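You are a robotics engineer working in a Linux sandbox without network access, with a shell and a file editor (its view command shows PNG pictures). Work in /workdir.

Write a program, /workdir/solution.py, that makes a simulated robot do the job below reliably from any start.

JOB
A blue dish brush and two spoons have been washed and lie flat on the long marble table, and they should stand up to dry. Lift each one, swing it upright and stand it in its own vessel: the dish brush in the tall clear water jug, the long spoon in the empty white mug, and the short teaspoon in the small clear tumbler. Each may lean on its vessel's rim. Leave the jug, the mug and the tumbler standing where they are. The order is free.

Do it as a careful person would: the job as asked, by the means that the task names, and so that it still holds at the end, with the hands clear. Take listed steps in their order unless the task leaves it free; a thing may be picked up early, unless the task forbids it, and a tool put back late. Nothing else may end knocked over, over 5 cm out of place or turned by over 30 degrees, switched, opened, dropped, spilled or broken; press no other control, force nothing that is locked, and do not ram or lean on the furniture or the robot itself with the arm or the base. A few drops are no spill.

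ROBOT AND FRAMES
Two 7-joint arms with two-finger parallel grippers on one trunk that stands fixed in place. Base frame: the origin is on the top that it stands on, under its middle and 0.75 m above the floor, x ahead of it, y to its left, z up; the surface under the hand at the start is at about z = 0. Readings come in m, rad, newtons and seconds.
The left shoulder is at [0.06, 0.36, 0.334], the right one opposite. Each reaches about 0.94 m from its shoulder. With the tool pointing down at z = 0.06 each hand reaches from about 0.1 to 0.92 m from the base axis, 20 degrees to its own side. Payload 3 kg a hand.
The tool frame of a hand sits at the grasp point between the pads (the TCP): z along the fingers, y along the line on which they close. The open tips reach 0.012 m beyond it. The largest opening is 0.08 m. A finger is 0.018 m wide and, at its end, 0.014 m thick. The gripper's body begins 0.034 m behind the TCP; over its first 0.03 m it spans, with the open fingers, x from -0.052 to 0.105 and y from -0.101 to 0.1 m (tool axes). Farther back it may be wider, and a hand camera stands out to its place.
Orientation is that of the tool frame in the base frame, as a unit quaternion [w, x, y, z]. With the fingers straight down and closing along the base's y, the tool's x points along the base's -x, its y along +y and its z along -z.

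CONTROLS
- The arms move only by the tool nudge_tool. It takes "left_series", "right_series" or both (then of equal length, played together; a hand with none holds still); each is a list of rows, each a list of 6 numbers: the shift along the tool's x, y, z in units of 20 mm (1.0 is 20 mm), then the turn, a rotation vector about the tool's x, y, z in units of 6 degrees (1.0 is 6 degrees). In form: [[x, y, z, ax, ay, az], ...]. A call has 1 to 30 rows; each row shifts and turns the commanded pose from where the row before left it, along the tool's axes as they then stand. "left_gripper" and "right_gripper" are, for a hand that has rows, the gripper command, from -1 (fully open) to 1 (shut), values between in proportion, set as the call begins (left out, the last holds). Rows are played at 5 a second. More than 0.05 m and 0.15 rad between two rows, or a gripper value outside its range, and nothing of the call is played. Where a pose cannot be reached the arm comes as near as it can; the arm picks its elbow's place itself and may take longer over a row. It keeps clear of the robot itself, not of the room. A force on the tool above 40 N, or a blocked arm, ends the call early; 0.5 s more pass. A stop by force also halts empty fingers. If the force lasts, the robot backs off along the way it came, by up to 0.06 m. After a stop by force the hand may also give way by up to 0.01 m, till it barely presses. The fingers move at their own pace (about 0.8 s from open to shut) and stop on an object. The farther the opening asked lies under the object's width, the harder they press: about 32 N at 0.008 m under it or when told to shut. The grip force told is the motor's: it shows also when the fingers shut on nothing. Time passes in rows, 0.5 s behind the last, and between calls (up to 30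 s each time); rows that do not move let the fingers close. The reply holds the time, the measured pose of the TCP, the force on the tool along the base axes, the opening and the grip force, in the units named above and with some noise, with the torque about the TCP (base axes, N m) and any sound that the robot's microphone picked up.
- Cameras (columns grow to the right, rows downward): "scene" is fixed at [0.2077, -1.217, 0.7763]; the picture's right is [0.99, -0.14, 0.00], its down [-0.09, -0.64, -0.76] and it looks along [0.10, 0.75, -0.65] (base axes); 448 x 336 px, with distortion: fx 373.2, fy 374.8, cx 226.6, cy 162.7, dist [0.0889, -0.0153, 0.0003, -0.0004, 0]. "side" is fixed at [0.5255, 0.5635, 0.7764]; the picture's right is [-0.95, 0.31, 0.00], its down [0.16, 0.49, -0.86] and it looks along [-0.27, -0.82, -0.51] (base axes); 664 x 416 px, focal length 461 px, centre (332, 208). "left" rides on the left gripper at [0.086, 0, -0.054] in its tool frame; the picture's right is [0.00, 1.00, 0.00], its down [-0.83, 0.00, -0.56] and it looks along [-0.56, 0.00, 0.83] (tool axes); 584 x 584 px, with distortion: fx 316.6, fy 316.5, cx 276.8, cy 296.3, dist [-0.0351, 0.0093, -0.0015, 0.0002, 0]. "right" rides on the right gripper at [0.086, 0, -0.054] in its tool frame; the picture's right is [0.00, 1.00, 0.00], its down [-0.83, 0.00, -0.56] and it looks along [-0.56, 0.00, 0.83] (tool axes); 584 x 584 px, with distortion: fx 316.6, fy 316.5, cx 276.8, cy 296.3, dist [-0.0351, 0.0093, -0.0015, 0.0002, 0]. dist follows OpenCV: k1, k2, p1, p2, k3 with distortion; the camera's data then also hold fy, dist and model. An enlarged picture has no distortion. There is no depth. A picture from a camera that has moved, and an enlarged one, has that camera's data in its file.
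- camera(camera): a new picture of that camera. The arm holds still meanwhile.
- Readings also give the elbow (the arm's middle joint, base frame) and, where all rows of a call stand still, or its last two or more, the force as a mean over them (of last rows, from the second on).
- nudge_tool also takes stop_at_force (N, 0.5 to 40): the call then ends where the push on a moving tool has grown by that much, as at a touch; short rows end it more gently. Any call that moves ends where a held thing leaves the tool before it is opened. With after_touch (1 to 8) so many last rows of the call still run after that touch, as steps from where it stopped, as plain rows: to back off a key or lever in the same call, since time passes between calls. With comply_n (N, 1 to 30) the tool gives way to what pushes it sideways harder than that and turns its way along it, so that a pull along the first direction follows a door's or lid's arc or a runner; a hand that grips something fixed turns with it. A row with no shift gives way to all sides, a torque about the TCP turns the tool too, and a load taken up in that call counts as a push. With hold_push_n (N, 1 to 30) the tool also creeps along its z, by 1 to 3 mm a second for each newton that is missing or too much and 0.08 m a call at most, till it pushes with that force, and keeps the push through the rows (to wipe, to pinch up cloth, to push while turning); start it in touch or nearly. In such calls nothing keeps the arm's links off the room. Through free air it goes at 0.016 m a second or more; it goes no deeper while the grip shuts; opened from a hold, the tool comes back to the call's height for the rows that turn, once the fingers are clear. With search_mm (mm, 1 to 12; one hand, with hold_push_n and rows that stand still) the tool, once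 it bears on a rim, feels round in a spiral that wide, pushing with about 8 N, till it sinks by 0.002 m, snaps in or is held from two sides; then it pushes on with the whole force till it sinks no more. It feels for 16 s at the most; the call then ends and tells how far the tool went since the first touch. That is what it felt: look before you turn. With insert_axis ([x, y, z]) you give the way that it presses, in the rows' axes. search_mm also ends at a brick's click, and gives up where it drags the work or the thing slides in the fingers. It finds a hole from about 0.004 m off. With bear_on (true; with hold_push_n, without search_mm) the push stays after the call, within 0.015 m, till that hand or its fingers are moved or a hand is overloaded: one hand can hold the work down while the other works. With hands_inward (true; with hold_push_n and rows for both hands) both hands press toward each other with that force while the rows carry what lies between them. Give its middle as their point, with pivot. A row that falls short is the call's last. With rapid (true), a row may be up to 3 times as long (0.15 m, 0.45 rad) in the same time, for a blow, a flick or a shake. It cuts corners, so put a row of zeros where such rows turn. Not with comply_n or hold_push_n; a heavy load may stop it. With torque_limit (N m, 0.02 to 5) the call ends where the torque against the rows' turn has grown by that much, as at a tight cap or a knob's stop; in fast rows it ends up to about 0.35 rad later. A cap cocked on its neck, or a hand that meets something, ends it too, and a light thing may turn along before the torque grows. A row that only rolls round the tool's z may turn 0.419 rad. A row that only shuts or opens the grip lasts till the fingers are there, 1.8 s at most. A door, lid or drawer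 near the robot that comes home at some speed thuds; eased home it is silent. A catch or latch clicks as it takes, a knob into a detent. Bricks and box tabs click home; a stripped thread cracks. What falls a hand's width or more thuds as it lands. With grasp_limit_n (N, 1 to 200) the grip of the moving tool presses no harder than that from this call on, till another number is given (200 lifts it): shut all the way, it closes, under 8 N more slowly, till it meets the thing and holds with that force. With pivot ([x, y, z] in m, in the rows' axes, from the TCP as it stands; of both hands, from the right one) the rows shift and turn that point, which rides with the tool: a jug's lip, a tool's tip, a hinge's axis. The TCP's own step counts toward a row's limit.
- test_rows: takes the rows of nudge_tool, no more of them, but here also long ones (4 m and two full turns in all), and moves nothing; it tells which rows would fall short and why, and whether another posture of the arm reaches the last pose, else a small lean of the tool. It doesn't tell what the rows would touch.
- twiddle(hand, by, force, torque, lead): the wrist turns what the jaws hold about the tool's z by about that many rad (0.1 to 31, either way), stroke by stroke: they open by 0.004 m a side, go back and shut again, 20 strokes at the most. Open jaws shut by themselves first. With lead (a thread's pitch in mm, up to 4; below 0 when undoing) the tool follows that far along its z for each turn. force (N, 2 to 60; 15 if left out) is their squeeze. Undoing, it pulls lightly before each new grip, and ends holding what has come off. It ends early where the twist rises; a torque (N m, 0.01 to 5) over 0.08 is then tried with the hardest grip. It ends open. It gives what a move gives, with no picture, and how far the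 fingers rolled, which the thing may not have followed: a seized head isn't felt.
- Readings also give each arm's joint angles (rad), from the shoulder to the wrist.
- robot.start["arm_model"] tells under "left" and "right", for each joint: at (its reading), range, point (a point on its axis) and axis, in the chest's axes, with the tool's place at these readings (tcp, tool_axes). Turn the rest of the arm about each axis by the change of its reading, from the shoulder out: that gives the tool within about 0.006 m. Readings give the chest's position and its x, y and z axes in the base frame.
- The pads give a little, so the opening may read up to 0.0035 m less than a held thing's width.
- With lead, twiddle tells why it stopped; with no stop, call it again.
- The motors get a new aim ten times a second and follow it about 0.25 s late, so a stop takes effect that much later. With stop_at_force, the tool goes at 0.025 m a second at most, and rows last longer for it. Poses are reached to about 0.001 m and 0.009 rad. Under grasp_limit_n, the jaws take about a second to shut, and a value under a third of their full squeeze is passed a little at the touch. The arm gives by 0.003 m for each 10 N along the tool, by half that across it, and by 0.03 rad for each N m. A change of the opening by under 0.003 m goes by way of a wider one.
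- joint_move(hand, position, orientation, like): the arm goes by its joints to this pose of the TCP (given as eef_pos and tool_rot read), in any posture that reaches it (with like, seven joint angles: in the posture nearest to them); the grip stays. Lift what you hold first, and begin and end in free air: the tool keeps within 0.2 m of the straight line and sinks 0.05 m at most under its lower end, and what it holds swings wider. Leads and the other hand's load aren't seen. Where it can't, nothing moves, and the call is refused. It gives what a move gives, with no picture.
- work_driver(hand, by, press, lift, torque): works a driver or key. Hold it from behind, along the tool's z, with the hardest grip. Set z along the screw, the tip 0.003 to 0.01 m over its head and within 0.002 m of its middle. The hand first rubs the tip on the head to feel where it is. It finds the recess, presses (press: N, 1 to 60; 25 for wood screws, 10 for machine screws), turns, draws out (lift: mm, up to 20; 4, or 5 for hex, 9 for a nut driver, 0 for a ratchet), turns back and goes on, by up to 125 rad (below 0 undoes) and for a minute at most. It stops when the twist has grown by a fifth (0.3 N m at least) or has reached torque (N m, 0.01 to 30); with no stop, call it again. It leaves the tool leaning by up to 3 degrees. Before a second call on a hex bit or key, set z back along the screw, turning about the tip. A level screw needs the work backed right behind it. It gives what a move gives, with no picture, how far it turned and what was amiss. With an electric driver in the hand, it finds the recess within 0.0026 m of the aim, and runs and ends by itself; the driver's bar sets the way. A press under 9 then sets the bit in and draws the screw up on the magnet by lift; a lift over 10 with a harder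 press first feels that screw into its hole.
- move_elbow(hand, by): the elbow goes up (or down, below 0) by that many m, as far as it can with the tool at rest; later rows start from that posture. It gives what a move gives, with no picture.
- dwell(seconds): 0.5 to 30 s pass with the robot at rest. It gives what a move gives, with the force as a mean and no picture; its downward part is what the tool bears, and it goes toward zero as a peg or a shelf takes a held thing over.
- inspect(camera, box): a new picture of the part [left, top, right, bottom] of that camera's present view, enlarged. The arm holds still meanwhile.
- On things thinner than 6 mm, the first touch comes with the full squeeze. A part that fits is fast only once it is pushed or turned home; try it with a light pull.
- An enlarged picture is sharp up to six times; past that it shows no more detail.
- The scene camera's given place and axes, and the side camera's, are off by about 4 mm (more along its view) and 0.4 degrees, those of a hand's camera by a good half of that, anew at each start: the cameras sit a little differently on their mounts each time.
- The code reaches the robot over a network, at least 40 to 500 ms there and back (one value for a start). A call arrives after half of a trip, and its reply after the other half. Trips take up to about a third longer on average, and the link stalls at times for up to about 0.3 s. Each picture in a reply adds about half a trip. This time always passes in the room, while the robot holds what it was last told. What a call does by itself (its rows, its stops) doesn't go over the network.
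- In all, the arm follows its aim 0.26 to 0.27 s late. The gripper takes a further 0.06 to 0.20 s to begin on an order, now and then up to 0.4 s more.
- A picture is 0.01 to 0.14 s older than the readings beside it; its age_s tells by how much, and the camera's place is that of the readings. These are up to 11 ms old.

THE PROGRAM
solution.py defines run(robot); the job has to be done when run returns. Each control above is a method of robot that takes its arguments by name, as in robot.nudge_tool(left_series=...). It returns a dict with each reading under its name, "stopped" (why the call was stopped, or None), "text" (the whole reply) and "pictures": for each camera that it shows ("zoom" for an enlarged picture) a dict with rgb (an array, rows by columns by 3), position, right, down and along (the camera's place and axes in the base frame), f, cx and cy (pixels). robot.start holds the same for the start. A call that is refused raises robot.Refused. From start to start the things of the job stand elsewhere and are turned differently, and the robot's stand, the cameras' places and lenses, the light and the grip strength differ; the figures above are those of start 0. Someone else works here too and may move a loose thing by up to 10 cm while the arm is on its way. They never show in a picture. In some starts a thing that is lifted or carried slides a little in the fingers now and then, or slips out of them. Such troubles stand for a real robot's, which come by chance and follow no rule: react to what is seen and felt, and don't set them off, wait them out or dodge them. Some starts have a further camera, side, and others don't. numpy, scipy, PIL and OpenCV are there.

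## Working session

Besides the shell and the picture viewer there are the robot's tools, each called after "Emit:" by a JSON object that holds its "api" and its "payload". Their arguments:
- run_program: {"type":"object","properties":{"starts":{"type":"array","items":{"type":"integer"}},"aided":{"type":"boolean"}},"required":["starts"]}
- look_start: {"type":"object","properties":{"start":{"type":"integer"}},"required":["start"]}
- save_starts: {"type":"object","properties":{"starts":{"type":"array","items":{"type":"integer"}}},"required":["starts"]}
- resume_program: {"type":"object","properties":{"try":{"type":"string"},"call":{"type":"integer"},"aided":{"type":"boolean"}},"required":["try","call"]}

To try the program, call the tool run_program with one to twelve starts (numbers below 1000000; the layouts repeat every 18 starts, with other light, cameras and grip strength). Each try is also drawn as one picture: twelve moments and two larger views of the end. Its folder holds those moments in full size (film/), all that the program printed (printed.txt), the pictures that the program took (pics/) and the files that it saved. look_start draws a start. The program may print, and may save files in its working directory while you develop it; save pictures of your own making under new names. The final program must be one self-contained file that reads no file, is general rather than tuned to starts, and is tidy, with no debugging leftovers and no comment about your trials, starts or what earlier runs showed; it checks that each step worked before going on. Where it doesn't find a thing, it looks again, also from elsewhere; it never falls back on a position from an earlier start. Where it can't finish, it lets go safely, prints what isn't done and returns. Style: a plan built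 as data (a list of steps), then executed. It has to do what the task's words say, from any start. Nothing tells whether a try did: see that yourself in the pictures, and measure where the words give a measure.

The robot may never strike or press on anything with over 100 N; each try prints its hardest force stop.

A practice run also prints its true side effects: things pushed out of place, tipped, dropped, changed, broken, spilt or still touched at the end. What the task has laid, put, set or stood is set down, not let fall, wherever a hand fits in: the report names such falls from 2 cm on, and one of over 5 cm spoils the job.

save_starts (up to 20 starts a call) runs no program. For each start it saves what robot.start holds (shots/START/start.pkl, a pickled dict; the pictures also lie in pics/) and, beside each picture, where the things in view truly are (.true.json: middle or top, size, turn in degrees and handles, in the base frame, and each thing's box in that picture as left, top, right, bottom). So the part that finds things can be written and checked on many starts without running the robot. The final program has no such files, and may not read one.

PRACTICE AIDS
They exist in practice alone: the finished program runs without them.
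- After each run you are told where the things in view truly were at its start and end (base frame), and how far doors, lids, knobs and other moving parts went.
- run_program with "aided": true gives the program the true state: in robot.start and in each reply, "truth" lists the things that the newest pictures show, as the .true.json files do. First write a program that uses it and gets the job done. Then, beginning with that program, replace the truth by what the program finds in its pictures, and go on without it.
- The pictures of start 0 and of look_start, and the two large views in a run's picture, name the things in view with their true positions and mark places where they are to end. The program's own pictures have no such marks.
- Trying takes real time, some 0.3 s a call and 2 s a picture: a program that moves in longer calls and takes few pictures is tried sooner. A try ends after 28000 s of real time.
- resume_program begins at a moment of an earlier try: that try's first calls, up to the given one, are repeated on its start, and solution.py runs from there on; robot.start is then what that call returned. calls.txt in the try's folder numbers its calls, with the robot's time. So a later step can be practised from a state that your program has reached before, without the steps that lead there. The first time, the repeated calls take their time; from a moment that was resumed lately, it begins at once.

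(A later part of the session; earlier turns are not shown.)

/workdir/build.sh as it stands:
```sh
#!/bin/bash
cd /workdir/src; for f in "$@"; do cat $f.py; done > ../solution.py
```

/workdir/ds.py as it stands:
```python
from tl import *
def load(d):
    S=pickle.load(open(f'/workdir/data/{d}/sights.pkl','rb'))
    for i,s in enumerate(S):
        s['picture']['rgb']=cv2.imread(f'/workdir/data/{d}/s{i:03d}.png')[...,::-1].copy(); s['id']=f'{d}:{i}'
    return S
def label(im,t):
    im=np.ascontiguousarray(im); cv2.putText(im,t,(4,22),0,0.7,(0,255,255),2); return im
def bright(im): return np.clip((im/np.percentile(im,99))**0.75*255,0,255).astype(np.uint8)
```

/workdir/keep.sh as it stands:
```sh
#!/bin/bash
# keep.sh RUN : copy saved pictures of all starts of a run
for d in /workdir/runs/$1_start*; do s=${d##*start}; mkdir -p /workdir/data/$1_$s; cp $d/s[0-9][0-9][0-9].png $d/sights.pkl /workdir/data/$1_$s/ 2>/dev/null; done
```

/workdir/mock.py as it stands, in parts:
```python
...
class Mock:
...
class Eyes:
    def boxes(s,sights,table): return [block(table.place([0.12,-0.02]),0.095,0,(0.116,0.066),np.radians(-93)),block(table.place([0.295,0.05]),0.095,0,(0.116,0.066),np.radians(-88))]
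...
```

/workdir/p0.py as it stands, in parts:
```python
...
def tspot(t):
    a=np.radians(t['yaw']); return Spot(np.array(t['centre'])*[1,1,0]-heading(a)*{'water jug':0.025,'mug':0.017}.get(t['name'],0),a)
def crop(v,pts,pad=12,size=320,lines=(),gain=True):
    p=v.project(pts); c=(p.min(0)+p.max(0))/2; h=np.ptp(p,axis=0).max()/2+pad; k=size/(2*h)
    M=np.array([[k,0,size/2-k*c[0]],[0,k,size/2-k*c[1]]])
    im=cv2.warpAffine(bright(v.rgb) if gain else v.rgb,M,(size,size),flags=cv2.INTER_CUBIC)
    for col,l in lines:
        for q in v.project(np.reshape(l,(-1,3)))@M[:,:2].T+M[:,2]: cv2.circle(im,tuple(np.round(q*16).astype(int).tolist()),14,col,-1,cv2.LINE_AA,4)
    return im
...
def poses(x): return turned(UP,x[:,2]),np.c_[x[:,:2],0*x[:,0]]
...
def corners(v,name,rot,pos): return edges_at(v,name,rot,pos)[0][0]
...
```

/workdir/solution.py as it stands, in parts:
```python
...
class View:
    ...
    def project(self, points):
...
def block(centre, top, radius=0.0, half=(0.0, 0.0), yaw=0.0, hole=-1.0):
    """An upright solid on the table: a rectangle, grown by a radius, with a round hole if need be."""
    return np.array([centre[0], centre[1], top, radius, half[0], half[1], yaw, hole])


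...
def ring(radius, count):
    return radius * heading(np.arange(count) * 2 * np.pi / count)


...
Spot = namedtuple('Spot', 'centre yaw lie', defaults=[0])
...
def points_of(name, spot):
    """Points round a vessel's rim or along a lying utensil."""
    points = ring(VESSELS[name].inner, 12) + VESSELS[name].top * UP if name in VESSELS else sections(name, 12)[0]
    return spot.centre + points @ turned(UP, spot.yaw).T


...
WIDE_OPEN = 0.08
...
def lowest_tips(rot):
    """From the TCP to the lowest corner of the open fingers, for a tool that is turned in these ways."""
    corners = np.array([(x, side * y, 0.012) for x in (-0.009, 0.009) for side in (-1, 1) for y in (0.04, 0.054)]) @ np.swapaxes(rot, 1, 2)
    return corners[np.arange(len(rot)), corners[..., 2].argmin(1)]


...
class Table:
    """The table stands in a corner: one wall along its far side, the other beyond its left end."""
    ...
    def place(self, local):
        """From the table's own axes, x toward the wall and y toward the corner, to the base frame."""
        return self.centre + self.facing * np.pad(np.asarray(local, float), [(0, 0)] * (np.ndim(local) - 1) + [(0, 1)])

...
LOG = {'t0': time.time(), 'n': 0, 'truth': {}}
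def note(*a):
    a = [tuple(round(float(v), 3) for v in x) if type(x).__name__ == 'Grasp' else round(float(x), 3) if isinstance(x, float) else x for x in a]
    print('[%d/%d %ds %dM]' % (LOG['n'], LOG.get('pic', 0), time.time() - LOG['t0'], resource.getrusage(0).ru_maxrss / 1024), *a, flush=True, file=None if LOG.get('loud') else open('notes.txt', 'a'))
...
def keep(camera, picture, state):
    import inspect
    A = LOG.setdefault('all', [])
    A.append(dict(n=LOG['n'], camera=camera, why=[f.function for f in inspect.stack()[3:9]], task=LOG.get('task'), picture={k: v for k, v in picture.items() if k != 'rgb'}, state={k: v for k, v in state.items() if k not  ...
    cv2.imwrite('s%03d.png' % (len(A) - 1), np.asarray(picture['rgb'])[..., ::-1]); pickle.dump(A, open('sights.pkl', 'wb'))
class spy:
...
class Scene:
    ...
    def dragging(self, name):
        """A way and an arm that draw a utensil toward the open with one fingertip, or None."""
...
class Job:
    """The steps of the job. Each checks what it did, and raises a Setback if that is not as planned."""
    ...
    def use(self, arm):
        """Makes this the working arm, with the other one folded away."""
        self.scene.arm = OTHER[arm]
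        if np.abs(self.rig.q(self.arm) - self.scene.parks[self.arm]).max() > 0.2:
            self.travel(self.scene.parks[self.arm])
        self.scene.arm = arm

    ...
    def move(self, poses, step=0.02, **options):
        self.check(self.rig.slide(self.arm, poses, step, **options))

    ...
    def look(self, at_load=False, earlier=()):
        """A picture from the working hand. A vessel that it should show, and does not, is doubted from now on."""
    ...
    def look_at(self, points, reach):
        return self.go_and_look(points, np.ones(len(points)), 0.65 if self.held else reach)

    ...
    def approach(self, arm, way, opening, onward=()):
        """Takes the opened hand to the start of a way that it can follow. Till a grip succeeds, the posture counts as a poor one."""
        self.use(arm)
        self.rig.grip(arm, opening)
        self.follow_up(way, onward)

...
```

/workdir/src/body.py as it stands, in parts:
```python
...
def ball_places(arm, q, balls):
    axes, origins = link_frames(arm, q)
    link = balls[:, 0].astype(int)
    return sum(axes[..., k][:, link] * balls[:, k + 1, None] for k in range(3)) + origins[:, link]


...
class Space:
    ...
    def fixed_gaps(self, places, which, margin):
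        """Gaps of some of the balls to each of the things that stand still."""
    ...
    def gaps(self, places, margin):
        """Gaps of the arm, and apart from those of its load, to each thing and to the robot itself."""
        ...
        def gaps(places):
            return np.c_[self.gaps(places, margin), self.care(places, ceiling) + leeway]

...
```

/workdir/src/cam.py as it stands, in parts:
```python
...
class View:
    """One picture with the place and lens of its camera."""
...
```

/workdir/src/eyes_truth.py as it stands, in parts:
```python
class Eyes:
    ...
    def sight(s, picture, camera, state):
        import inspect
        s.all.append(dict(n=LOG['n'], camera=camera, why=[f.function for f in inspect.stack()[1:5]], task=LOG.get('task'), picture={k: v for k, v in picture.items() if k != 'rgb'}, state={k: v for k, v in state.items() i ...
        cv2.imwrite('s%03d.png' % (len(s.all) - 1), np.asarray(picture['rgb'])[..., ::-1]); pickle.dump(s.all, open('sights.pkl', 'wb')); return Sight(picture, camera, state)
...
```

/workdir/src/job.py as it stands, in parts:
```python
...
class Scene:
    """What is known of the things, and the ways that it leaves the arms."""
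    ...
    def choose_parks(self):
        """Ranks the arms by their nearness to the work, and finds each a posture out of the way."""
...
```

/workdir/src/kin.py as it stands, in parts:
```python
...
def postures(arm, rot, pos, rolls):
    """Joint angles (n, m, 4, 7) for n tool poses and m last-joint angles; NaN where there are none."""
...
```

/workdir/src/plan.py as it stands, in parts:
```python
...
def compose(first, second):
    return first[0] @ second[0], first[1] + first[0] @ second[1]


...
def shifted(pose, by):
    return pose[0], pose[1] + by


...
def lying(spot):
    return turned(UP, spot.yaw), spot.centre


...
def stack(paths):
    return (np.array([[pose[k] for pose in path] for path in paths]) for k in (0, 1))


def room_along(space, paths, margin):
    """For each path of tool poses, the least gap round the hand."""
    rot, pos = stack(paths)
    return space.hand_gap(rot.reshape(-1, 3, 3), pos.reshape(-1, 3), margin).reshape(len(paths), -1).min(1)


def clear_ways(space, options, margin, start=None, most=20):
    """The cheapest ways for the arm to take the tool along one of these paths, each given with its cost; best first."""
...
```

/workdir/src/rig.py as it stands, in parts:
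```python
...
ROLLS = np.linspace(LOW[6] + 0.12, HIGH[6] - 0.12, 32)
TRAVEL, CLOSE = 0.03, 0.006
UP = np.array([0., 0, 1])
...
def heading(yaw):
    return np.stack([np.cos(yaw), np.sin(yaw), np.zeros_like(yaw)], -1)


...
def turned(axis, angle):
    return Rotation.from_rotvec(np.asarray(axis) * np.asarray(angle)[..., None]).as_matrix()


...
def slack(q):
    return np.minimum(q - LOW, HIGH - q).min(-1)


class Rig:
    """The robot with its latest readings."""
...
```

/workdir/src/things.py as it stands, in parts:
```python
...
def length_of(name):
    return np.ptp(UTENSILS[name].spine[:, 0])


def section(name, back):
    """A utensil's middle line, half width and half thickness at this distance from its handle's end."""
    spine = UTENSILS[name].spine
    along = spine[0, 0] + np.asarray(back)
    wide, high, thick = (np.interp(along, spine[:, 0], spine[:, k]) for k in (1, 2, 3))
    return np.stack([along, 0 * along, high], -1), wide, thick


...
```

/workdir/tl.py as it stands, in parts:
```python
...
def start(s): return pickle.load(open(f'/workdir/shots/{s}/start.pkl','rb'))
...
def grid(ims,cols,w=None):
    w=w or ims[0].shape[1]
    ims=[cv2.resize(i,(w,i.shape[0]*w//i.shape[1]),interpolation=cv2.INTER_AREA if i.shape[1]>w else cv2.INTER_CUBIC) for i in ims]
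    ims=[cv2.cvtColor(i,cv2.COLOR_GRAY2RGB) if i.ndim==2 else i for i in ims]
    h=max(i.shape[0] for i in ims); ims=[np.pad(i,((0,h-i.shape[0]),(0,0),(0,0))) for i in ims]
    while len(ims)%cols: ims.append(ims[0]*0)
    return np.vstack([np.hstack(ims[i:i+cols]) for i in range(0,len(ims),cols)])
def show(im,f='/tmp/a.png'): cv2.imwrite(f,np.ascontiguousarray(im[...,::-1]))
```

View /tmp/a.png

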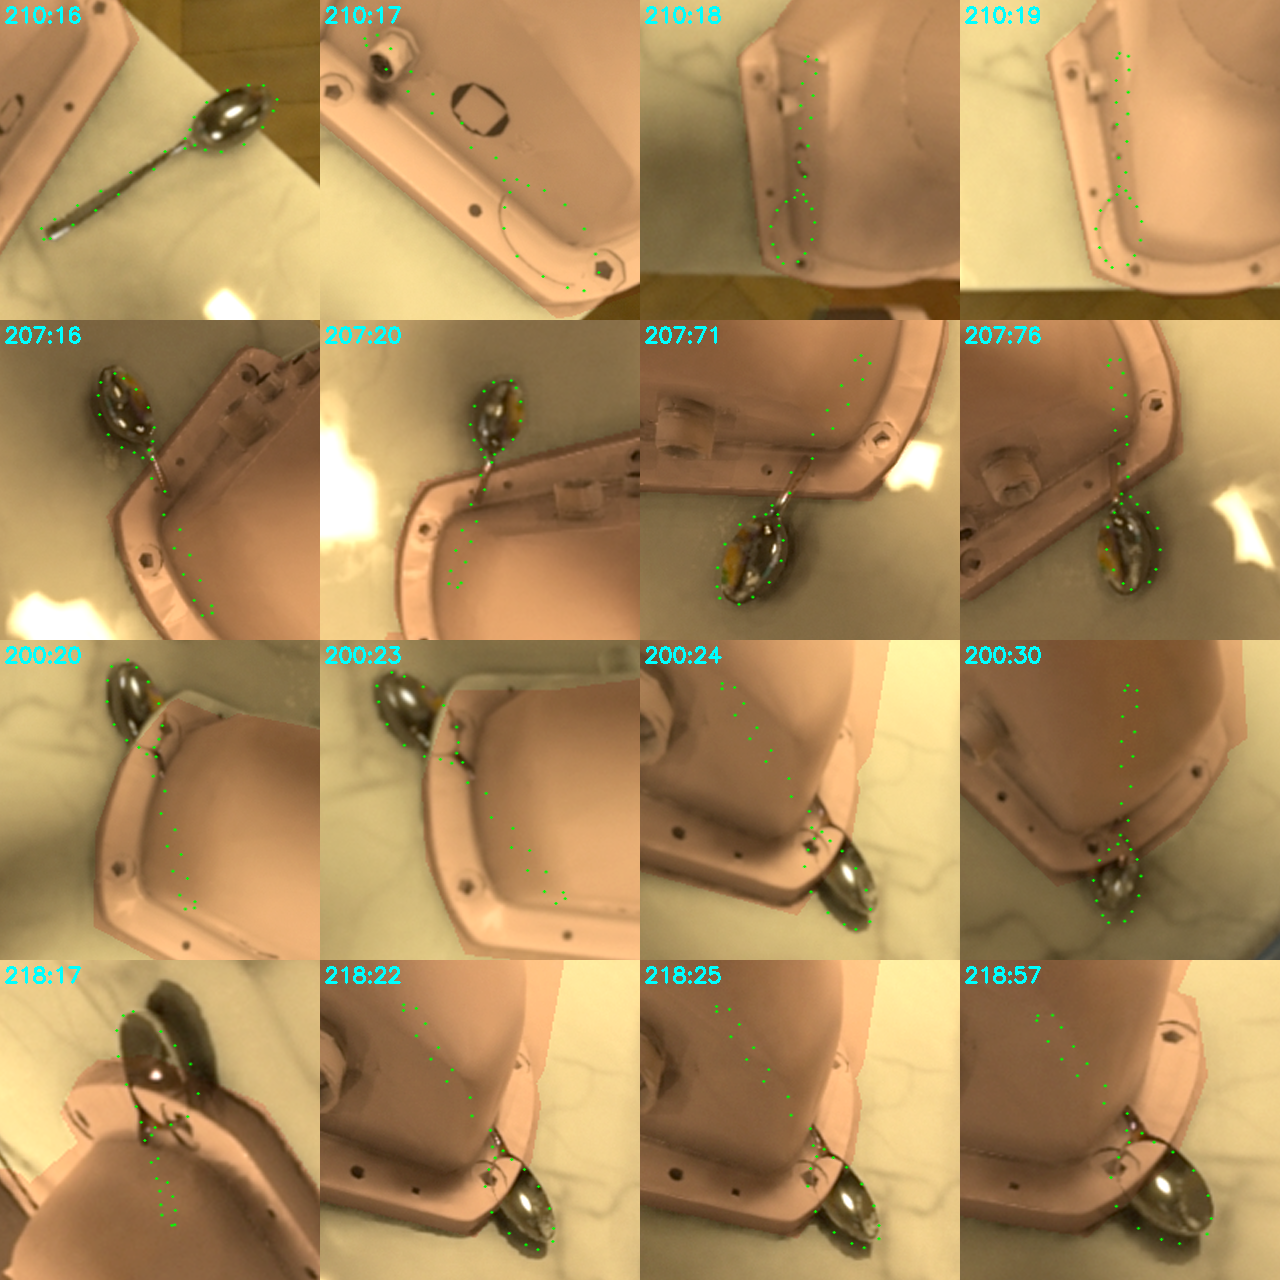

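```bash
cd /workdir; cat q12.py; cat an13.py | head -30; cat lay.py tl.py
```

```text
from mock import *
for k in (1,2,6,9):
  for mode in ('all','gone','stood'):
    r=Mock(k); rig=Rig(r); sc=Scene(rig); sc.table=r.table; sc.clutter=Eyes.boxes(0,0,r.table); sc.spots=dict(r.W); sc.choose_parks(); sc.arm=None; rig.rng=np.random.default_rng(int(sys.argv[1]))
    if mode!='all':
        for n in('spoon','dish brush'): del sc.spots[n]
    if mode=='stood': sc.stood|={'spoon','dish brush'}
    if k>2 and mode!='all': continue
    name='teaspoon'; t=time.time(); d=sc.dragging(name); t=time.time()-t
    print(k,mode,len(sc.pulls(name)),[len(pressings(sc.space(a,[name],WIDE_OPEN),name,sc.spots[name],rig.rng)) for a in sc.arms],d and (d[1],round(d[0].cost,1),d[0].poses[3][1],d[0].poses[3][0][:,2],d[0].poses[-2][1]-d[0].poses[3][1],sc.space(d[1],[name],WIDE_OPEN).hand_gap(*stack([d[0].poses[3:4]]).__iter__().__class__ and [x[0] for x in stack([d[0].poses[2:4]])],CLOSE).round(4)),'%.0fs'%t,flush=True)
from mock import *
def mkjob(k):
    r=Mock(k); G['Eyes']=Eyes; job=Job(r); sc=job.scene; sc.table=r.table; sc.clutter=Eyes.boxes(None,0,r.table)+[block(r.table.place([0.16,0.5]),0.27,0,(0.22,0.22))]
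    sc.choose_parks(); sc.spots=dict(r.W)
    for a in OTHER: r.setq(a,sc.parks[a])
    job.rig.state=r.rep('x'); sc.arm=sc.arms[0]; return job,sc,r
from tl import *
WALL={2:-0.57,10:0.57,9:-0.62,11:-0.62}
def layout(G,s):
    T=truth(s); Spot=G['Spot']; h=G['heading']; W={}
    for n,t in T.items():
        if n in G['UTENSILS'] or n in G['VESSELS']:
            a=np.radians(t['yaw']); c=np.array(t['centre'])*[1,1,0]-h(a)*{'water jug':0.025,'mug':0.017}.get(n,0); W[n]=Spot(c,a)
    w=WALL.get(s,0.67)
    b=(np.array([-0.7,-1.3,0]),np.array([w,0.66,0.95])) if w>0 else (np.array([w,-0.66,0]),np.array([0.7,1.3,0.95]))
    sol=[G['block'](t['centre'],0.095,0,(0.113,0.063),np.radians(t['yaw'])) for n,t in T.items() if n.startswith('bamboo')]
    return W,b,sol
import pickle,json,glob,numpy as np
def truth(s):
    T={}
    for f in sorted(glob.glob(f'/workdir/shots/{s}/pics/*.true.json')):
        for t in json.load(open(f))['things']:
            k=t['name']
            if k in T and np.linalg.norm(np.array(T[k]['centre'])-t['centre'])>0.01: k=k+'2'
            T.setdefault(k,t)
    return T
def start(s): return pickle.load(open(f'/workdir/shots/{s}/start.pkl','rb'))
import cv2,os
np.set_printoptions(precision=3,suppress=True,linewidth=200)
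def loadpic(f):
    f=f.replace('.png',''); d=json.load(open(f+'.json')); d['rgb']=cv2.imread(f+'.png')[...,::-1].copy(); return d
def src(*names):
    g={'cv2':cv2}
    exec('\n'.join(open(f'/workdir/src/{n}.py').read() for n in names),g); return g
def grid(ims,cols,w=None):
    w=w or ims[0].shape[1]
    ims=[cv2.resize(i,(w,i.shape[0]*w//i.shape[1]),interpolation=cv2.INTER_AREA if i.shape[1]>w else cv2.INTER_CUBIC) for i in ims]
    ims=[cv2.cvtColor(i,cv2.COLOR_GRAY2RGB) if i.ndim==2 else i for i in ims]
    h=max(i.shape[0] for i in ims); ims=[np.pad(i,((0,h-i.shape[0]),(0,0),(0,0))) for i in ims]
    while len(ims)%cols: ims.append(ims[0]*0)
    return np.vstack([np.hstack(ims[i:i+cols]) for i in range(0,len(ims),cols)])
def show(im,f='/tmp/a.png'): cv2.imwrite(f,np.ascontiguousarray(im[...,::-1]))
```

```bash
cd /workdir; export OMP_NUM_THREADS=1; cat > q14.py <<'E'
from mock import *
def scene_for(k,mode):
    r=Mock(k); rig=Rig(r); sc=Scene(rig); sc.table=r.table; sc.clutter=Eyes.boxes(0,0,r.table); sc.spots=dict(r.W); sc.choose_parks(); sc.arm=None
    if mode!='all':
        for n in('spoon','dish brush'): del sc.spots[n]
    if mode=='stood': sc.stood|={'spoon','dish brush'}
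    return sc
if __name__=='__main__':
 name='teaspoon'
 for k,mode in ((2,'all'),(2,'stood'),(9,'all'),(12,'all'),(1,'stood')):
    sc=scene_for(k,mode); sp=sc.spots[name]
    for arm in sc.arms:
        space=sc.space(arm,[name],0.052); P=[];K=[]
        for tilt,skew,share,side,roll in product(range(0,76,5),range(-180,180,6),(0.83,0.88,0.92),(1,-1),(0,)):
            t=np.radians(tilt); sin,cos=np.sin(-t),np.cos(t)
            rot=turned(UP,np.radians(skew))@np.array([[side*cos,0,sin],[0,-side,0],[side*sin,0,-cos]])
            cs=np.array([(x,0,0.012) for x in(-.009,.009)])@rot.T; low=cs[cs[:,2].argmin()]
            pos=section(name,0.83*length_of(name))[0]*[1,1,0]+heading(np.radians(skew))*(share-0.83)*length_of(name)+0.001*UP-low
            P.append(compose(lying(sp),(rot,pos))); K.append((tilt,skew,share,side))
        gap=room_along(space,[[p] for p in P],CLOSE); ok=np.flatnonzero(gap>0)
        print(k,mode,arm,'hand ok',len(ok),'best',K[gap.argmax()],gap.max().round(4))
        ok=sorted(ok,key=lambda i:abs(K[i][1]))[:300]
        ways=clear_ways(space,[([shifted(P[i],0.02*UP-0.02*P[i][0][:,2]),P[i]],abs(K[i][1])/20) for i in ok],CLOSE,most=12)
        print('    ',len(ways),[(K[ok[w.index]],round(w.cost,1),gap[ok[w.index]].round(3)) for w in ways[:6]],flush=True)
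E
python3 q14.py 2>&1 | sed 's/np.float64//g'
```

```text
2 all left hand ok 0 best (60, -30, 0.92, -1) -0.0048
     0 []
2 all right hand ok 0 best (60, -30, 0.92, -1) -0.0048
     0 []
2 stood left hand ok 0 best (55, 24, 0.92, -1) -0.001
     0 []
2 stood right hand ok 0 best (55, 24, 0.92, -1) -0.001
     0 []
9 all left hand ok 112 best (50, 24, 0.92, -1) 0.0066
     14 [((50, 0, 0.92, -1), (2.7), (0.006)), ((55, 0, 0.92, -1), (2.8), (0.003)), ((55, 0, 0.88, -1), (2.8), (0.003)), ((55, 0, 0.83, -1), (2.9), (0.003)), ((50, 6, 0.92, -1), (2.9), (0.006)), ((55, 6, 0.92, -1), (3.0), (0.003))]
9 all right hand ok 112 best (50, 24, 0.92, -1) 0.0066
     0 []
12 all right hand ok 775 best (15, -48, 0.92, 1) 0.0255
     23 [((50, 0, 0.88, -1), (1.6), (0.01)), ((50, 0, 0.92, -1), (1.7), (0.01)), ((45, 0, 0.92, -1), (1.7), (0.017)), ((50, 0, 0.83, -1), (1.7), (0.01)), ((45, 0, 0.88, -1), (1.7), (0.017)), ((45, 0, 0.83, -1), (1.8), (0.017))]
12 all left hand ok 775 best (15, -48, 0.92, 1) 0.0255
     0 []
1 stood right hand ok 0 best (60, -102, 0.92, -1) -0.0049
     0 []
1 stood left hand ok 0 best (60, -102, 0.92, -1) -0.0049
     0 []
```

```bash
cd /workdir; export OMP_NUM_THREADS=1; cat > q15.py <<'E'
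from q14 import *
name='teaspoon'
def pose_of(sp,tilt,skew,along,lat,roll=0,high=0.001):
    t=np.radians(tilt); sin,cos=np.sin(-t),np.cos(t); side=-1
    rot=turned(UP,np.radians(skew))@np.array([[side*cos,0,sin],[0,-side,0],[side*sin,0,-cos]])@turned(UP,np.radians(roll))
    cs=np.array([(x,y,0.012) for x in(-.009,.009) for y in (-.04,.04)])@rot.T; low=np.array([(x,0,0.012) for x in(-.009,.009)])@rot.T; low=low[low[:,2].argmin()]; low[2]=cs[:,2].min()
    pos=section(name,0.83*length_of(name))[0]*[1,1,0]+turned(UP,np.radians(skew))@[along,lat,0]+high*UP-low
    return compose(lying(sp),(rot,pos))
for mode in ('all','stood'):
    sc=scene_for(2,mode); sp=sc.spots[name]; space=sc.space('left',[name],0.05)
    names=['wall','ceil','table']+['s%d'%i for i in range(len(space.solids))]+['m']*4+['foot']
    print(mode,[(i,s[:4].round(2).tolist()) for i,s in enumerate(space.solids)])
    for along in (0.006,0.012):
      for skew in range(-42,60,12):
        K=list(product(np.arange(50,72,1.5),[skew],[along],[0],[0])); P=[pose_of(sp,*k) for k in K]; rot,pos=[x[:,0] for x in stack([[p] for p in P])]
        w=space.link==7; g=np.array(list(space.fixed_gaps(space.balls[w,1:4]@np.swapaxes(rot,1,2)+pos[:,None],w,CLOSE))); i=g.min(0).argmax()
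        q=postures('left',rot,pos,ROLLS).reshape(-1,7); q=q[slack(q)>0.1]; ga=space.gaps(ball_places('left',q,space.balls),CLOSE) if len(q) else None
        j=ga.min(1).argmax() if len(q) else 0
        print(' ',along,skew,K[i][0],[(names[j],round(float(g[j,i]),3)) for j in np.argsort(g[:,i])[:2]],'| arm',len(q) and [((names+['self1','self2','other','side'])[k],round(float(ga[j,k]),3)) for k in np.argsort(ga[j])[:3]])
E
python3 q15.py 2>&1 | sed 's/np.float64//g'
```

```text
all [(0, [-0.19, 0.31, 0.04, 0.02]), (1, [-0.27, 0.54, 0.21, 0.06]), (2, [-0.27, 0.54, 0.18, 0.06]), (3, [-0.32, 0.54, 0.19, 0.02]), (4, [-0.02, 0.16, 0.02, 0.02]), (5, [-0.36, 0.39, 0.1, 0.04]), (6, [-0.36, 0.39, 0.09, 0.08]), (7, [-0.47, 0.18, 0.09, 0.04]), (8, [-0.47, 0.18, 0.08, 0.04]), (9, [-0.31, 0.05, 0.1, 0.0]), (10, [-0.48, -0.02, 0.1, 0.0])]
  0.006 -42 68.0 [('table', -0.016), ('foot', -0.016)] | arm [('table', -0.016), ('foot', -0.016), ('s0', 0.019)]
  0.006 -30 62.0 [('table', -0.007), ('foot', -0.007)] | arm [('table', -0.007), ('foot', -0.007), ('s0', -0.005)]
  0.006 -18 50.0 [('s0', -0.018), ('foot', -0.014)] | arm [('s0', -0.018), ('foot', -0.014), ('s2', -0.011)]
  0.006 -6 50.0 [('s0', -0.018), ('foot', -0.014)] | arm [('s2', -0.05), ('s1', -0.05), ('s0', -0.031)]
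  0.006 6 50.0 [('s0', -0.018), ('foot', -0.014)] | arm [('s2', -0.068), ('s1', -0.056), ('s3', -0.05)]
  0.006 18 50.0 [('s0', -0.018), ('foot', -0.014)] | arm [('s2', -0.068), ('s1', -0.057), ('s3', -0.053)]
  0.006 30 50.0 [('s0', -0.027), ('foot', -0.014)] | arm [('s2', -0.054), ('s1', -0.054), ('s0', -0.031)]
  0.006 42 50.0 [('s0', -0.033), ('foot', -0.014)] | arm [('s0', -0.033), ('s1', -0.015), ('s2', -0.015)]
  0.006 54 50.0 [('s0', -0.033), ('foot', -0.014)] | arm [('s0', -0.033), ('foot', -0.014), ('s1', -0.01)]
  0.012 -42 65.0 [('table', -0.012), ('foot', -0.012)] | arm [('table', -0.012), ('foot', -0.012), ('s2', 0.02)]
  0.012 -30 60.5 [('table', -0.005), ('foot', -0.005)] | arm [('table', -0.005), ('foot', -0.005), ('s0', -0.0)]
  0.012 -18 68.0 [('s0', -0.017), ('table', -0.016)] | arm [('s0', -0.017), ('table', -0.016), ('s2', -0.011)]
  0.012 -6 50.0 [('s0', -0.018), ('foot', -0.011)] | arm [('s2', -0.05), ('s1', -0.05), ('s0', -0.028)]
  0.012 6 50.0 [('s0', -0.018), ('foot', -0.011)] | arm [('s2', -0.068), ('s1', -0.061), ('s3', -0.054)]
  0.012 18 50.0 [('s0', -0.018), ('foot', -0.01)] | arm [('s2', -0.068), ('s1', -0.062), ('s3', -0.057)]
  0.012 30 50.0 [('s0', -0.029), ('foot', -0.01)] | arm [('s2', -0.054), ('s1', -0.054), ('s3', -0.03)]
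  0.012 42 50.0 [('s0', -0.033), ('foot', -0.011)] | arm [('s0', -0.033), ('s1', -0.022), ('s2', -0.014)]
  0.012 54 50.0 [('s0', -0.033), ('foot', -0.011)] | arm [('s0', -0.033), ('s1', -0.013), ('foot', -0.011)]
stood [(0, [-0.27, 0.54, 0.21, 0.06]), (1, [-0.27, 0.54, 0.18, 0.06]), (2, [-0.32, 0.54, 0.19, 0.02]), (3, [-0.36, 0.39, 0.1, 0.04]), (4, [-0.36, 0.39, 0.09, 0.08]), (5, [-0.47, 0.18, 0.09, 0.04]), (6, [-0.47, 0.18, 0.08, 0.04]), (7, [-0.31, 0.05, 0.1, 0.0]), (8, [-0.48, -0.02, 0.1, 0.0]), (9, [-0.27, 0.54, 0.26, 0.06]), (10, [-0.36, 0.39, 0.2, 0.08])]
  0.006 -42 68.0 [('table', -0.016), ('foot', -0.016)] | arm [('table', -0.016), ('foot', -0.016), ('s1', 0.02)]
  0.006 -30 62.0 [('table', -0.007), ('foot', -0.007)] | arm [('table', -0.007), ('foot', -0.007), ('s1', 0.009)]
  0.006 -18 59.0 [('foot', -0.004), ('table', -0.003)] | arm [('s0', -0.009), ('s1', -0.009), ('foot', -0.007)]
  0.006 -6 59.0 [('table', -0.003), ('foot', -0.001)] | arm [('s0', -0.05), ('s1', -0.05), ('s9', -0.047)]
  0.006 6 57.5 [('foot', -0.003), ('table', -0.001)] | arm [('s9', -0.087), ('s1', -0.068), ('s0', -0.056)]
  0.006 18 57.5 [('foot', -0.002), ('table', -0.001)] | arm [('s9', -0.089), ('s1', -0.068), ('s0', -0.057)]
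  0.006 30 57.5 [('foot', -0.002), ('table', -0.001)] | arm [('s0', -0.056), ('s1', -0.056), ('s9', -0.053)]
  0.006 42 57.5 [('foot', -0.003), ('table', -0.001)] | arm [('s10', -0.067), ('s9', -0.019), ('s0', -0.017)]
  0.006 54 59.0 [('table', -0.003), ('foot', -0.001)] | arm [('s10', -0.082), ('foot', -0.014), ('s1', -0.004)]
  0.012 -42 65.0 [('table', -0.012), ('foot', -0.012)] | arm [('table', -0.012), ('foot', -0.012), ('s1', 0.02)]
  0.012 -30 60.5 [('table', -0.005), ('foot', -0.005)] | arm [('table', -0.005), ('foot', -0.005), ('s1', 0.006)]
  0.012 -18 57.5 [('table', -0.001), ('foot', -0.001)] | arm [('s0', -0.009), ('s1', -0.009), ('foot', -0.007)]
  0.012 -6 57.5 [('table', -0.001), ('foot', 0.001)] | arm [('s0', -0.05), ('s1', -0.05), ('s9', -0.047)]
  0.012 6 56.0 [('foot', -0.0), ('table', 0.001)] | arm [('s9', -0.091), ('s1', -0.068), ('s0', -0.061)]
  0.012 18 56.0 [('foot', 0.0), ('table', 0.001)] | arm [('s1', -0.094), ('s9', -0.091), ('s2', -0.081)]
  0.012 30 56.0 [('foot', 0.0), ('table', 0.001)] | arm [('s0', -0.055), ('s1', -0.055), ('s10', -0.053)]
  0.012 42 56.0 [('foot', -0.0), ('table', 0.001)] | arm [('s10', -0.071), ('s9', -0.039), ('s0', -0.038)]
  0.012 54 57.5 [('table', -0.001), ('foot', 0.001)] | arm [('s10', -0.088), ('m', -0.053), ('foot', -0.011)]
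```

```bash
cd /workdir; export OMP_NUM_THREADS=1; python3 - <<'E'
from mock import *
L={}
for k in (1,2,9):
    r=Mock(k); L[k]=(r.table.centre[:2].round(3).tolist(),{n:(s.centre.round(4).tolist(),round(float(s.yaw),3)) for n,s in r.W.items()})
open('src/exp15.py','w').write('\nLAY=%r\n'%L+'''
def zoom(job, sight, pts, pad):
    p = sight.project(np.vstack([pts + d for d in ring(pad, 8)])); c = (p.min(0) + p.max(0)) / 2; h = min(max(np.ptp(p, axis=0).max() / 2, 50), 280); c = np.clip(c, h, 583 - h)
    box = np.r_[c - h, c + h].round().astype(int).tolist()
    r = job.rig.robot.inspect(camera=job.arm, box=box); pic = r['pictures']['zoom']
    note('zoom', box, {k: (v if k != 'rgb' else np.shape(v)) for k, v in pic.items()}, list(r['pictures']))
    keep(job.arm, pic, job.rig.state)
def run(robot):
    job = Job(spy(robot)); sc = job.scene
    k = min(LAY, key=lambda k: sum(np.linalg.norm(np.subtract(LAY[k][1][n][0], t['centre'])[:2]) for n, t in LOG['truth'].items()))
    sc.table = t = Table(LAY[k][0]); sc.spots = {n: Spot(np.array(c), y) for n, (c, y) in LAY[k][1].items()}
    sc.clutter = [block(t.place([0.12,-0.02]),0.095,0,(0.116,0.066),np.radians(-93)),block(t.place([0.295,0.05]),0.095,0,(0.116,0.066),np.radians(-88)), block(t.place([0.16,0.5]),0.27,0,(0.22,0.22))]
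    sc.choose_parks(); job.use(sc.arms[0]); job.rig.rng = np.random.default_rng(int(abs(robot.start['left_force'][0]) * 100))
    name = 'teaspoon'; pts = points_of(name, sc.spots[name]); part = pts[:4] if k == 1 else pts[8:]
    for reach in (0.52, 0.38, 0.52, 0.38, 0.45):
        s = job.look_at(pts, reach); zoom(job, s, pts, 0.03); zoom(job, s, part, 0.03)
    s = job.look_at(points_of('spoon', sc.spots['spoon']), 0.52); zoom(job, s, points_of('spoon', sc.spots['spoon']), 0.03)
    way, arm = sc.dragging(name)
    note('drag', arm, way.cost, way.poses[3][1], way.poses[3][0][:, 2], (way.poses[3][1] + lowest_tips(way.poses[3][0][None])[0] - sc.spots[name].centre) @ lying(sc.spots[name])[0])
    job.approach(arm, way, WIDE_OPEN)
    s = job.look(); zoom(job, s, pts, 0.03); zoom(job, s, part, 0.03)
    job.move([way.poses[1]], 0.01)
    s = job.look(); zoom(job, s, part, 0.03)
    job.move([way.poses[0]], 0.01)
''')
E
./build.sh kin cam body rig things plan room sight shapes eyes dev job main exp15; python3 -c "import ast;ast.parse(open('solution.py').read())"
```

```text
(no output)
```

Emit:
{"api": "run_program", "payload": {"starts": [200,218,182,146,207,117,163,181], "aided": true}}

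```text
start 200: the program ran to its end; ended at 75 s after 70 calls; force stops 0; side effects: none; picture: runs/034_start200/film.png
truly, at the start (base frame, m): dish brush middle [-0.19, 0.306, 0.02], turned 94.0 degrees; water jug middle [-0.296, 0.542, 0.105], turned 179.0 degrees; spoon middle [-0.021, 0.158, 0.009], turned 48.0 degrees; mug middle [-0.342, 0.391, 0.048], turned 8.0 degrees; teaspoon middle [-0.066, 0.366, 0.007], turned 129.0 degrees; tumbler middle [-0.467, 0.185, 0.046], turned -173.0 degrees
truly, at the end (base frame, m): dish brush middle [-0.19, 0.306, 0.02], turned 94.0 degrees; water jug middle [-0.296, 0.542, 0.105], turned 179.0 degrees; spoon middle [-0.021, 0.158, 0.009], turned 48.0 degrees; mug middle [-0.342, 0.391, 0.048], turned 8.0 degrees; teaspoon middle [-0.066, 0.366, 0.007], turned 129.0 degrees; tumbler middle [-0.467, 0.185, 0.046], turned -173.0 degrees

start 218: the program ran to its end; ended at 99 s after 69 calls; force stops 0; side effects: none; picture: runs/034_start218/film.png
truly, at the start (base frame, m): dish brush middle [-0.19, 0.306, 0.02], turned 94.0 degrees; water jug middle [-0.296, 0.542, 0.105], turned 179.0 degrees; spoon middle [-0.021, 0.158, 0.009], turned 48.0 degrees; mug middle [-0.342, 0.391, 0.048], turned 8.0 degrees; teaspoon middle [-0.066, 0.366, 0.007], turned 129.0 degrees; tumbler middle [-0.467, 0.185, 0.046], turned -174.0 degrees
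truly, at the end (base frame, m): dish brush middle [-0.19, 0.306, 0.02], turned 94.0 degrees; water jug middle [-0.332, 0.594, 0.105], turned 175.0 degrees; spoon middle [-0.021, 0.158, 0.009], turned 48.0 degrees; mug middle [-0.342, 0.391, 0.048], turned 8.0 degrees; teaspoon middle [-0.066, 0.366, 0.007], turned 129.0 degrees; tumbler middle [-0.467, 0.185, 0.046], turned -174.0 degrees

start 182: the program ran to its end; ended at 107 s after 70 calls; force stops 0; side effects: none; picture: runs/034_start182/film.png
truly, at the start (base frame, m): dish brush middle [-0.19, 0.306, 0.02], turned 94.0 degrees; water jug middle [-0.296, 0.542, 0.105], turned 179.0 degrees; spoon middle [-0.021, 0.158, 0.009], turned 48.0 degrees; mug middle [-0.342, 0.391, 0.048], turned 8.0 degrees; teaspoon middle [-0.066, 0.366, 0.007], turned 129.0 degrees; tumbler middle [-0.467, 0.185, 0.046], turned -173.0 degrees
truly, at the end (base frame, m): dish brush middle [-0.19, 0.306, 0.02], turned 94.0 degrees; water jug middle [-0.296, 0.542, 0.105], turned 179.0 degrees; spoon middle [-0.021, 0.158, 0.009], turned 48.0 degrees; mug middle [-0.342, 0.391, 0.048], turned 8.0 degrees; teaspoon middle [-0.066, 0.366, 0.007], turned 129.0 degrees; tumbler middle [-0.467, 0.185, 0.046], turned -173.0 degrees

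start 146: the program ran to its end; ended at 89 s after 58 calls; force stops 0; side effects: none; picture: runs/034_start146/film.png
truly, at the start (base frame, m): dish brush middle [-0.19, 0.306, 0.02], turned 94.0 degrees; water jug middle [-0.296, 0.542, 0.105], turned 179.0 degrees; spoon middle [-0.021, 0.158, 0.009], turned 48.0 degrees; mug middle [-0.342, 0.391, 0.048], turned 8.0 degrees; teaspoon middle [-0.066, 0.366, 0.007], turned 129.0 degrees; tumbler middle [-0.467, 0.185, 0.046], turned -173.0 degrees
truly, at the end (base frame, m): dish brush middle [-0.19, 0.306, 0.02], turned 94.0 degrees; water jug middle [-0.296, 0.542, 0.105], turned 179.0 degrees; spoon middle [-0.021, 0.158, 0.009], turned 48.0 degrees; mug middle [-0.342, 0.391, 0.048], turned 8.0 degrees; teaspoon middle [-0.066, 0.366, 0.007], turned 129.0 degrees; tumbler middle [-0.467, 0.185, 0.046], turned -173.0 degrees

start 207: the program ran to its end; ended at 69 s after 50 calls; force stops 0; side effects: none; picture: runs/034_start207/film.png
truly, at the start (base frame, m): dish brush middle [-0.132, 0.705, 0.02], turned 21.0 degrees; water jug middle [-0.535, 0.703, 0.105], turned -15.0 degrees; spoon middle [-0.005, 0.185, 0.009], turned 33.0 degrees; mug middle [-0.586, 0.548, 0.048], turned 94.0 degrees; teaspoon middle [-0.044, 0.425, 0.007], turned 77.0 degrees; tumbler middle [-0.28, 0.503, 0.046], turned 178.0 degrees
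truly, at the end (base frame, m): dish brush middle [-0.132, 0.705, 0.02], turned 21.0 degrees; water jug middle [-0.535, 0.703, 0.105], turned -15.0 degrees; spoon middle [-0.005, 0.185, 0.009], turned 33.0 degrees; mug middle [-0.586, 0.548, 0.048], turned 94.0 degrees; teaspoon middle [-0.044, 0.425, 0.007], turned 77.0 degrees; tumbler middle [-0.28, 0.503, 0.046], turned 178.0 degrees

start 117: the program ran to its end; ended at 52 s after 47 calls; force stops 0; side effects: none; picture: runs/034_start117/film.png
truly, at the start (base frame, m): dish brush middle [-0.132, 0.705, 0.02], turned 21.0 degrees; water jug middle [-0.535, 0.703, 0.105], turned -15.0 degrees; spoon middle [-0.005, 0.185, 0.009], turned 33.0 degrees; mug middle [-0.586, 0.548, 0.048], turned 94.0 degrees; teaspoon middle [-0.044, 0.425, 0.007], turned 77.0 degrees; tumbler middle [-0.28, 0.503, 0.046], turned 178.0 degrees
truly, at the end (base frame, m): dish brush middle [-0.132, 0.705, 0.02], turned 21.0 degrees; water jug middle [-0.535, 0.703, 0.105], turned -15.0 degrees; spoon middle [-0.005, 0.185, 0.009], turned 33.0 degrees; mug middle [-0.586, 0.548, 0.048], turned 94.0 degrees; teaspoon middle [-0.044, 0.425, 0.007], turned 77.0 degrees; tumbler middle [-0.28, 0.503, 0.046], turned 178.0 degrees

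start 163: the program ran to its end; ended at 107 s after 87 calls; force stops 0; side effects: none; picture: runs/034_start163/film.png
truly, at the start (base frame, m): dish brush middle [0.141, -0.559, 0.02], turned -116.0 degrees; water jug middle [0.588, -0.756, 0.105], turned -164.0 degrees; spoon middle [0.085, -0.131, 0.009], turned 163.0 degrees; mug middle [0.611, -0.503, 0.048], turned -41.0 degrees; teaspoon middle [0.054, -0.277, 0.007], turned -176.0 degrees; tumbler middle [0.431, -0.384, 0.046], turned 12.0 degrees; bamboo lid middle [0.41, -0.2, 0.085], turned -93.0 degrees; tissue middle [0.407, -0.2, 0.068]; bamboo lid middle [0.585, -0.13, 0.085], turned -88.0 degrees
truly, at the end (base frame, m): dish brush middle [0.141, -0.559, 0.02], turned -116.0 degrees; water jug middle [0.588, -0.756, 0.105], turned -164.0 degrees; spoon middle [0.085, -0.131, 0.009], turned 163.0 degrees; mug middle [0.611, -0.503, 0.048], turned -41.0 degrees; teaspoon middle [0.054, -0.277, 0.007], turned -176.0 degrees; tumbler middle [0.431, -0.384, 0.046], turned 12.0 degrees; tissue middle [0.407, -0.2, 0.068]; bamboo lid middle [0.41, -0.2, 0.085], turned -93.0 degrees; tissue box middle [0.41, -0.2, 0.041], turned -93.0 degrees; microfibre cloth middle [0.293, 0.045, 0.007]; bamboo lid middle [0.585, -0.13, 0.085], turned -88.0 degrees; tissue box middle [0.585, -0.13, 0.041], turned -88.0 degrees

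start 181: the program ran to its end; ended at 68 s after 56 calls; force stops 0; side effects: none; picture: runs/034_start181/film.png
truly, at the start (base frame, m): dish brush middle [0.141, -0.559, 0.02], turned -116.0 degrees; water jug middle [0.588, -0.756, 0.105], turned -164.0 degrees; spoon middle [0.085, -0.131, 0.009], turned 163.0 degrees; mug middle [0.611, -0.503, 0.048], turned -41.0 degrees; teaspoon middle [0.054, -0.277, 0.007], turned -176.0 degrees; tumbler middle [0.431, -0.384, 0.046], turned 12.0 degrees; bamboo lid middle [0.41, -0.2, 0.085], turned -93.0 degrees; tissue middle [0.407, -0.2, 0.068]; bamboo lid middle [0.585, -0.13, 0.085], turned -88.0 degrees
truly, at the end (base frame, m): dish brush middle [0.141, -0.559, 0.02], turned -116.0 degrees; water jug middle [0.588, -0.756, 0.105], turned -164.0 degrees; spoon middle [0.085, -0.131, 0.009], turned 163.0 degrees; mug middle [0.611, -0.503, 0.048], turned -41.0 degrees; teaspoon middle [0.054, -0.277, 0.007], turned -176.0 degrees; tumbler middle [0.431, -0.384, 0.046], turned 12.0 degrees; tissue middle [0.407, -0.2, 0.068]; bamboo lid middle [0.41, -0.2, 0.085], turned -93.0 degrees; tissue box middle [0.41, -0.2, 0.041], turned -93.0 degrees; microfibre cloth middle [0.293, 0.045, 0.007]; bamboo lid middle [0.585, -0.13, 0.085], turned -88.0 degrees; tissue box middle [0.585, -0.13, 0.041], turned -88.0 degrees
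```

```bash
cd /workdir; export OMP_NUM_THREADS=1; ./keep.sh 034; head -2 runs/034_start200/notes.txt | cut -c1-500; grep -h drag runs/034_start*/notes.txt | cut -c1-150; python3 - <<'E'
import pickle
S=pickle.load(open('data/034_200/sights.pkl','rb')); print(len(S)); 
for i in (3,4,5): print(i,S[i]['camera'],S[i]['picture'])
E
```

```text
[7/4 6s 160M] zoom [188, 198, 368, 379] {'position': array([-0.117,  0.533,  0.241]), 'right': array([-0.749,  0.487, -0.449]), 'down': array([ 0.64 ,  0.705, -0.304]), 'along': array([ 0.169, -0.516, -0.84 ]), 'f': 1015.6, 'cx': 288.1, 'cy': 316.7, 'age_s': 0.022, 'rgb': (584, 584, 3)} ['zoom']
[8/4 7s 160M] zoom [261, 237, 368, 344] {'position': array([-0.117,  0.533,  0.241]), 'right': array([-0.749,  0.487, -0.449]), 'down': array([ 0.641,  0.705, -0.304]), 'along': array([ 0.168, -0.516, -0.84 ]), 'f': 1720.6, 'cx': 86.1, 'cy': 323.2, 'age_s': 0.029, 'rgb': (584, 584, 3)} ['zoom']
[33/19 33s 686M] drag left 4.598 [0.013 0.501 0.036] [ 0.405 -0.734 -0.546] [ 0.059 -0.     0.007]
[45/19 49s 710M] drag left 8.192 [-0.142  0.414  0.046] [-0.19  -0.88  -0.436] [0.059 0.    0.007]
[70/19 72s 1123M] drag right 6.793 [ 0.169 -0.286  0.018] [-0.269 -0.785 -0.558] [-0.064 -0.     0.002]
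[43/19 49s 1111M] drag right 6.903 [ 0.17  -0.285  0.017] [-0.246 -0.789 -0.563] [-0.064 -0.     0.002]
[54/19 54s 713M] drag left 8.082 [-0.142  0.413  0.046] [-0.179 -0.876 -0.448] [ 0.059 -0.     0.007]
[54/19 46s 691M] drag left 8.064 [-0.142  0.413  0.046] [-0.182 -0.877 -0.444] [ 0.059 -0.     0.007]
[35/19 37s 690M] drag left 4.202 [0.018 0.491 0.033] [ 0.19  -0.816 -0.546] [0.059 0.    0.007]
[53/19 52s 691M] drag left 8.064 [-0.142  0.413  0.046] [-0.182 -0.877 -0.444] [ 0.059 -0.     0.007]
26
3 side {'position': array([-0.3784,  0.7918,  1.1396]), 'right': array([-0.8147, -0.5799,  0.    ]), 'down': array([-0.4744,  0.6665, -0.575 ]), 'along': array([ 0.3335, -0.4685, -0.8181]), 'f': 342.4, 'cx': 332.0, 'cy': 208.0, 'age_s': 0.064}
4 left {'position': array([-0.1177,  0.5331,  0.2411]), 'right': array([-0.7495,  0.4859, -0.4494]), 'down': array([ 0.64  ,  0.7055, -0.3045]), 'along': array([ 0.1691, -0.5158, -0.8399]), 'f': 316.6, 'cx': 276.8, 'cy': 296.3, 'fy': 316.5, 'dist': array([-0.0351,  0.0093, -0.0015,  0.0002,  0.    ]), 'model': 'radial', 'age_s': 0.022}
5 left {'position': array([-0.1175,  0.5332,  0.2411]), 'right': array([-0.7493,  0.4866, -0.4491]), 'down': array([ 0.6405,  0.7051, -0.3045]), 'along': array([ 0.1685, -0.5158, -0.84  ]), 'f': 1015.6, 'cx': 288.1, 'cy': 316.7, 'age_s': 0.022}
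```

```bash
cd /workdir; export OMP_NUM_THREADS=1; cat > q16.py <<'E'
from p0 import *
ims=[]
for d,ks in (('034_200',(2,5,11,19)),('034_218',(2,5,11,19)),('034_207',(2,5,11,19)),('034_182',(2,8,19,21))):
    S=load(d); S=[s for s in S if s['n']>0]
    for i in ks:
        s=S[i]; v=View(s['picture']); sp=tspot(S[-1]['truth']['teaspoon'])
        ims.append(label(crop(v,points_of('teaspoon',sp)[8:],pad=130,lines=[((0,255,0),corners(v,'teaspoon',*[x[None] for x in lying(sp)]))]),d[4:]+':%d'%i))
show(grid(ims,4))
E
python3 q16.py
```

```text
(no output)
```

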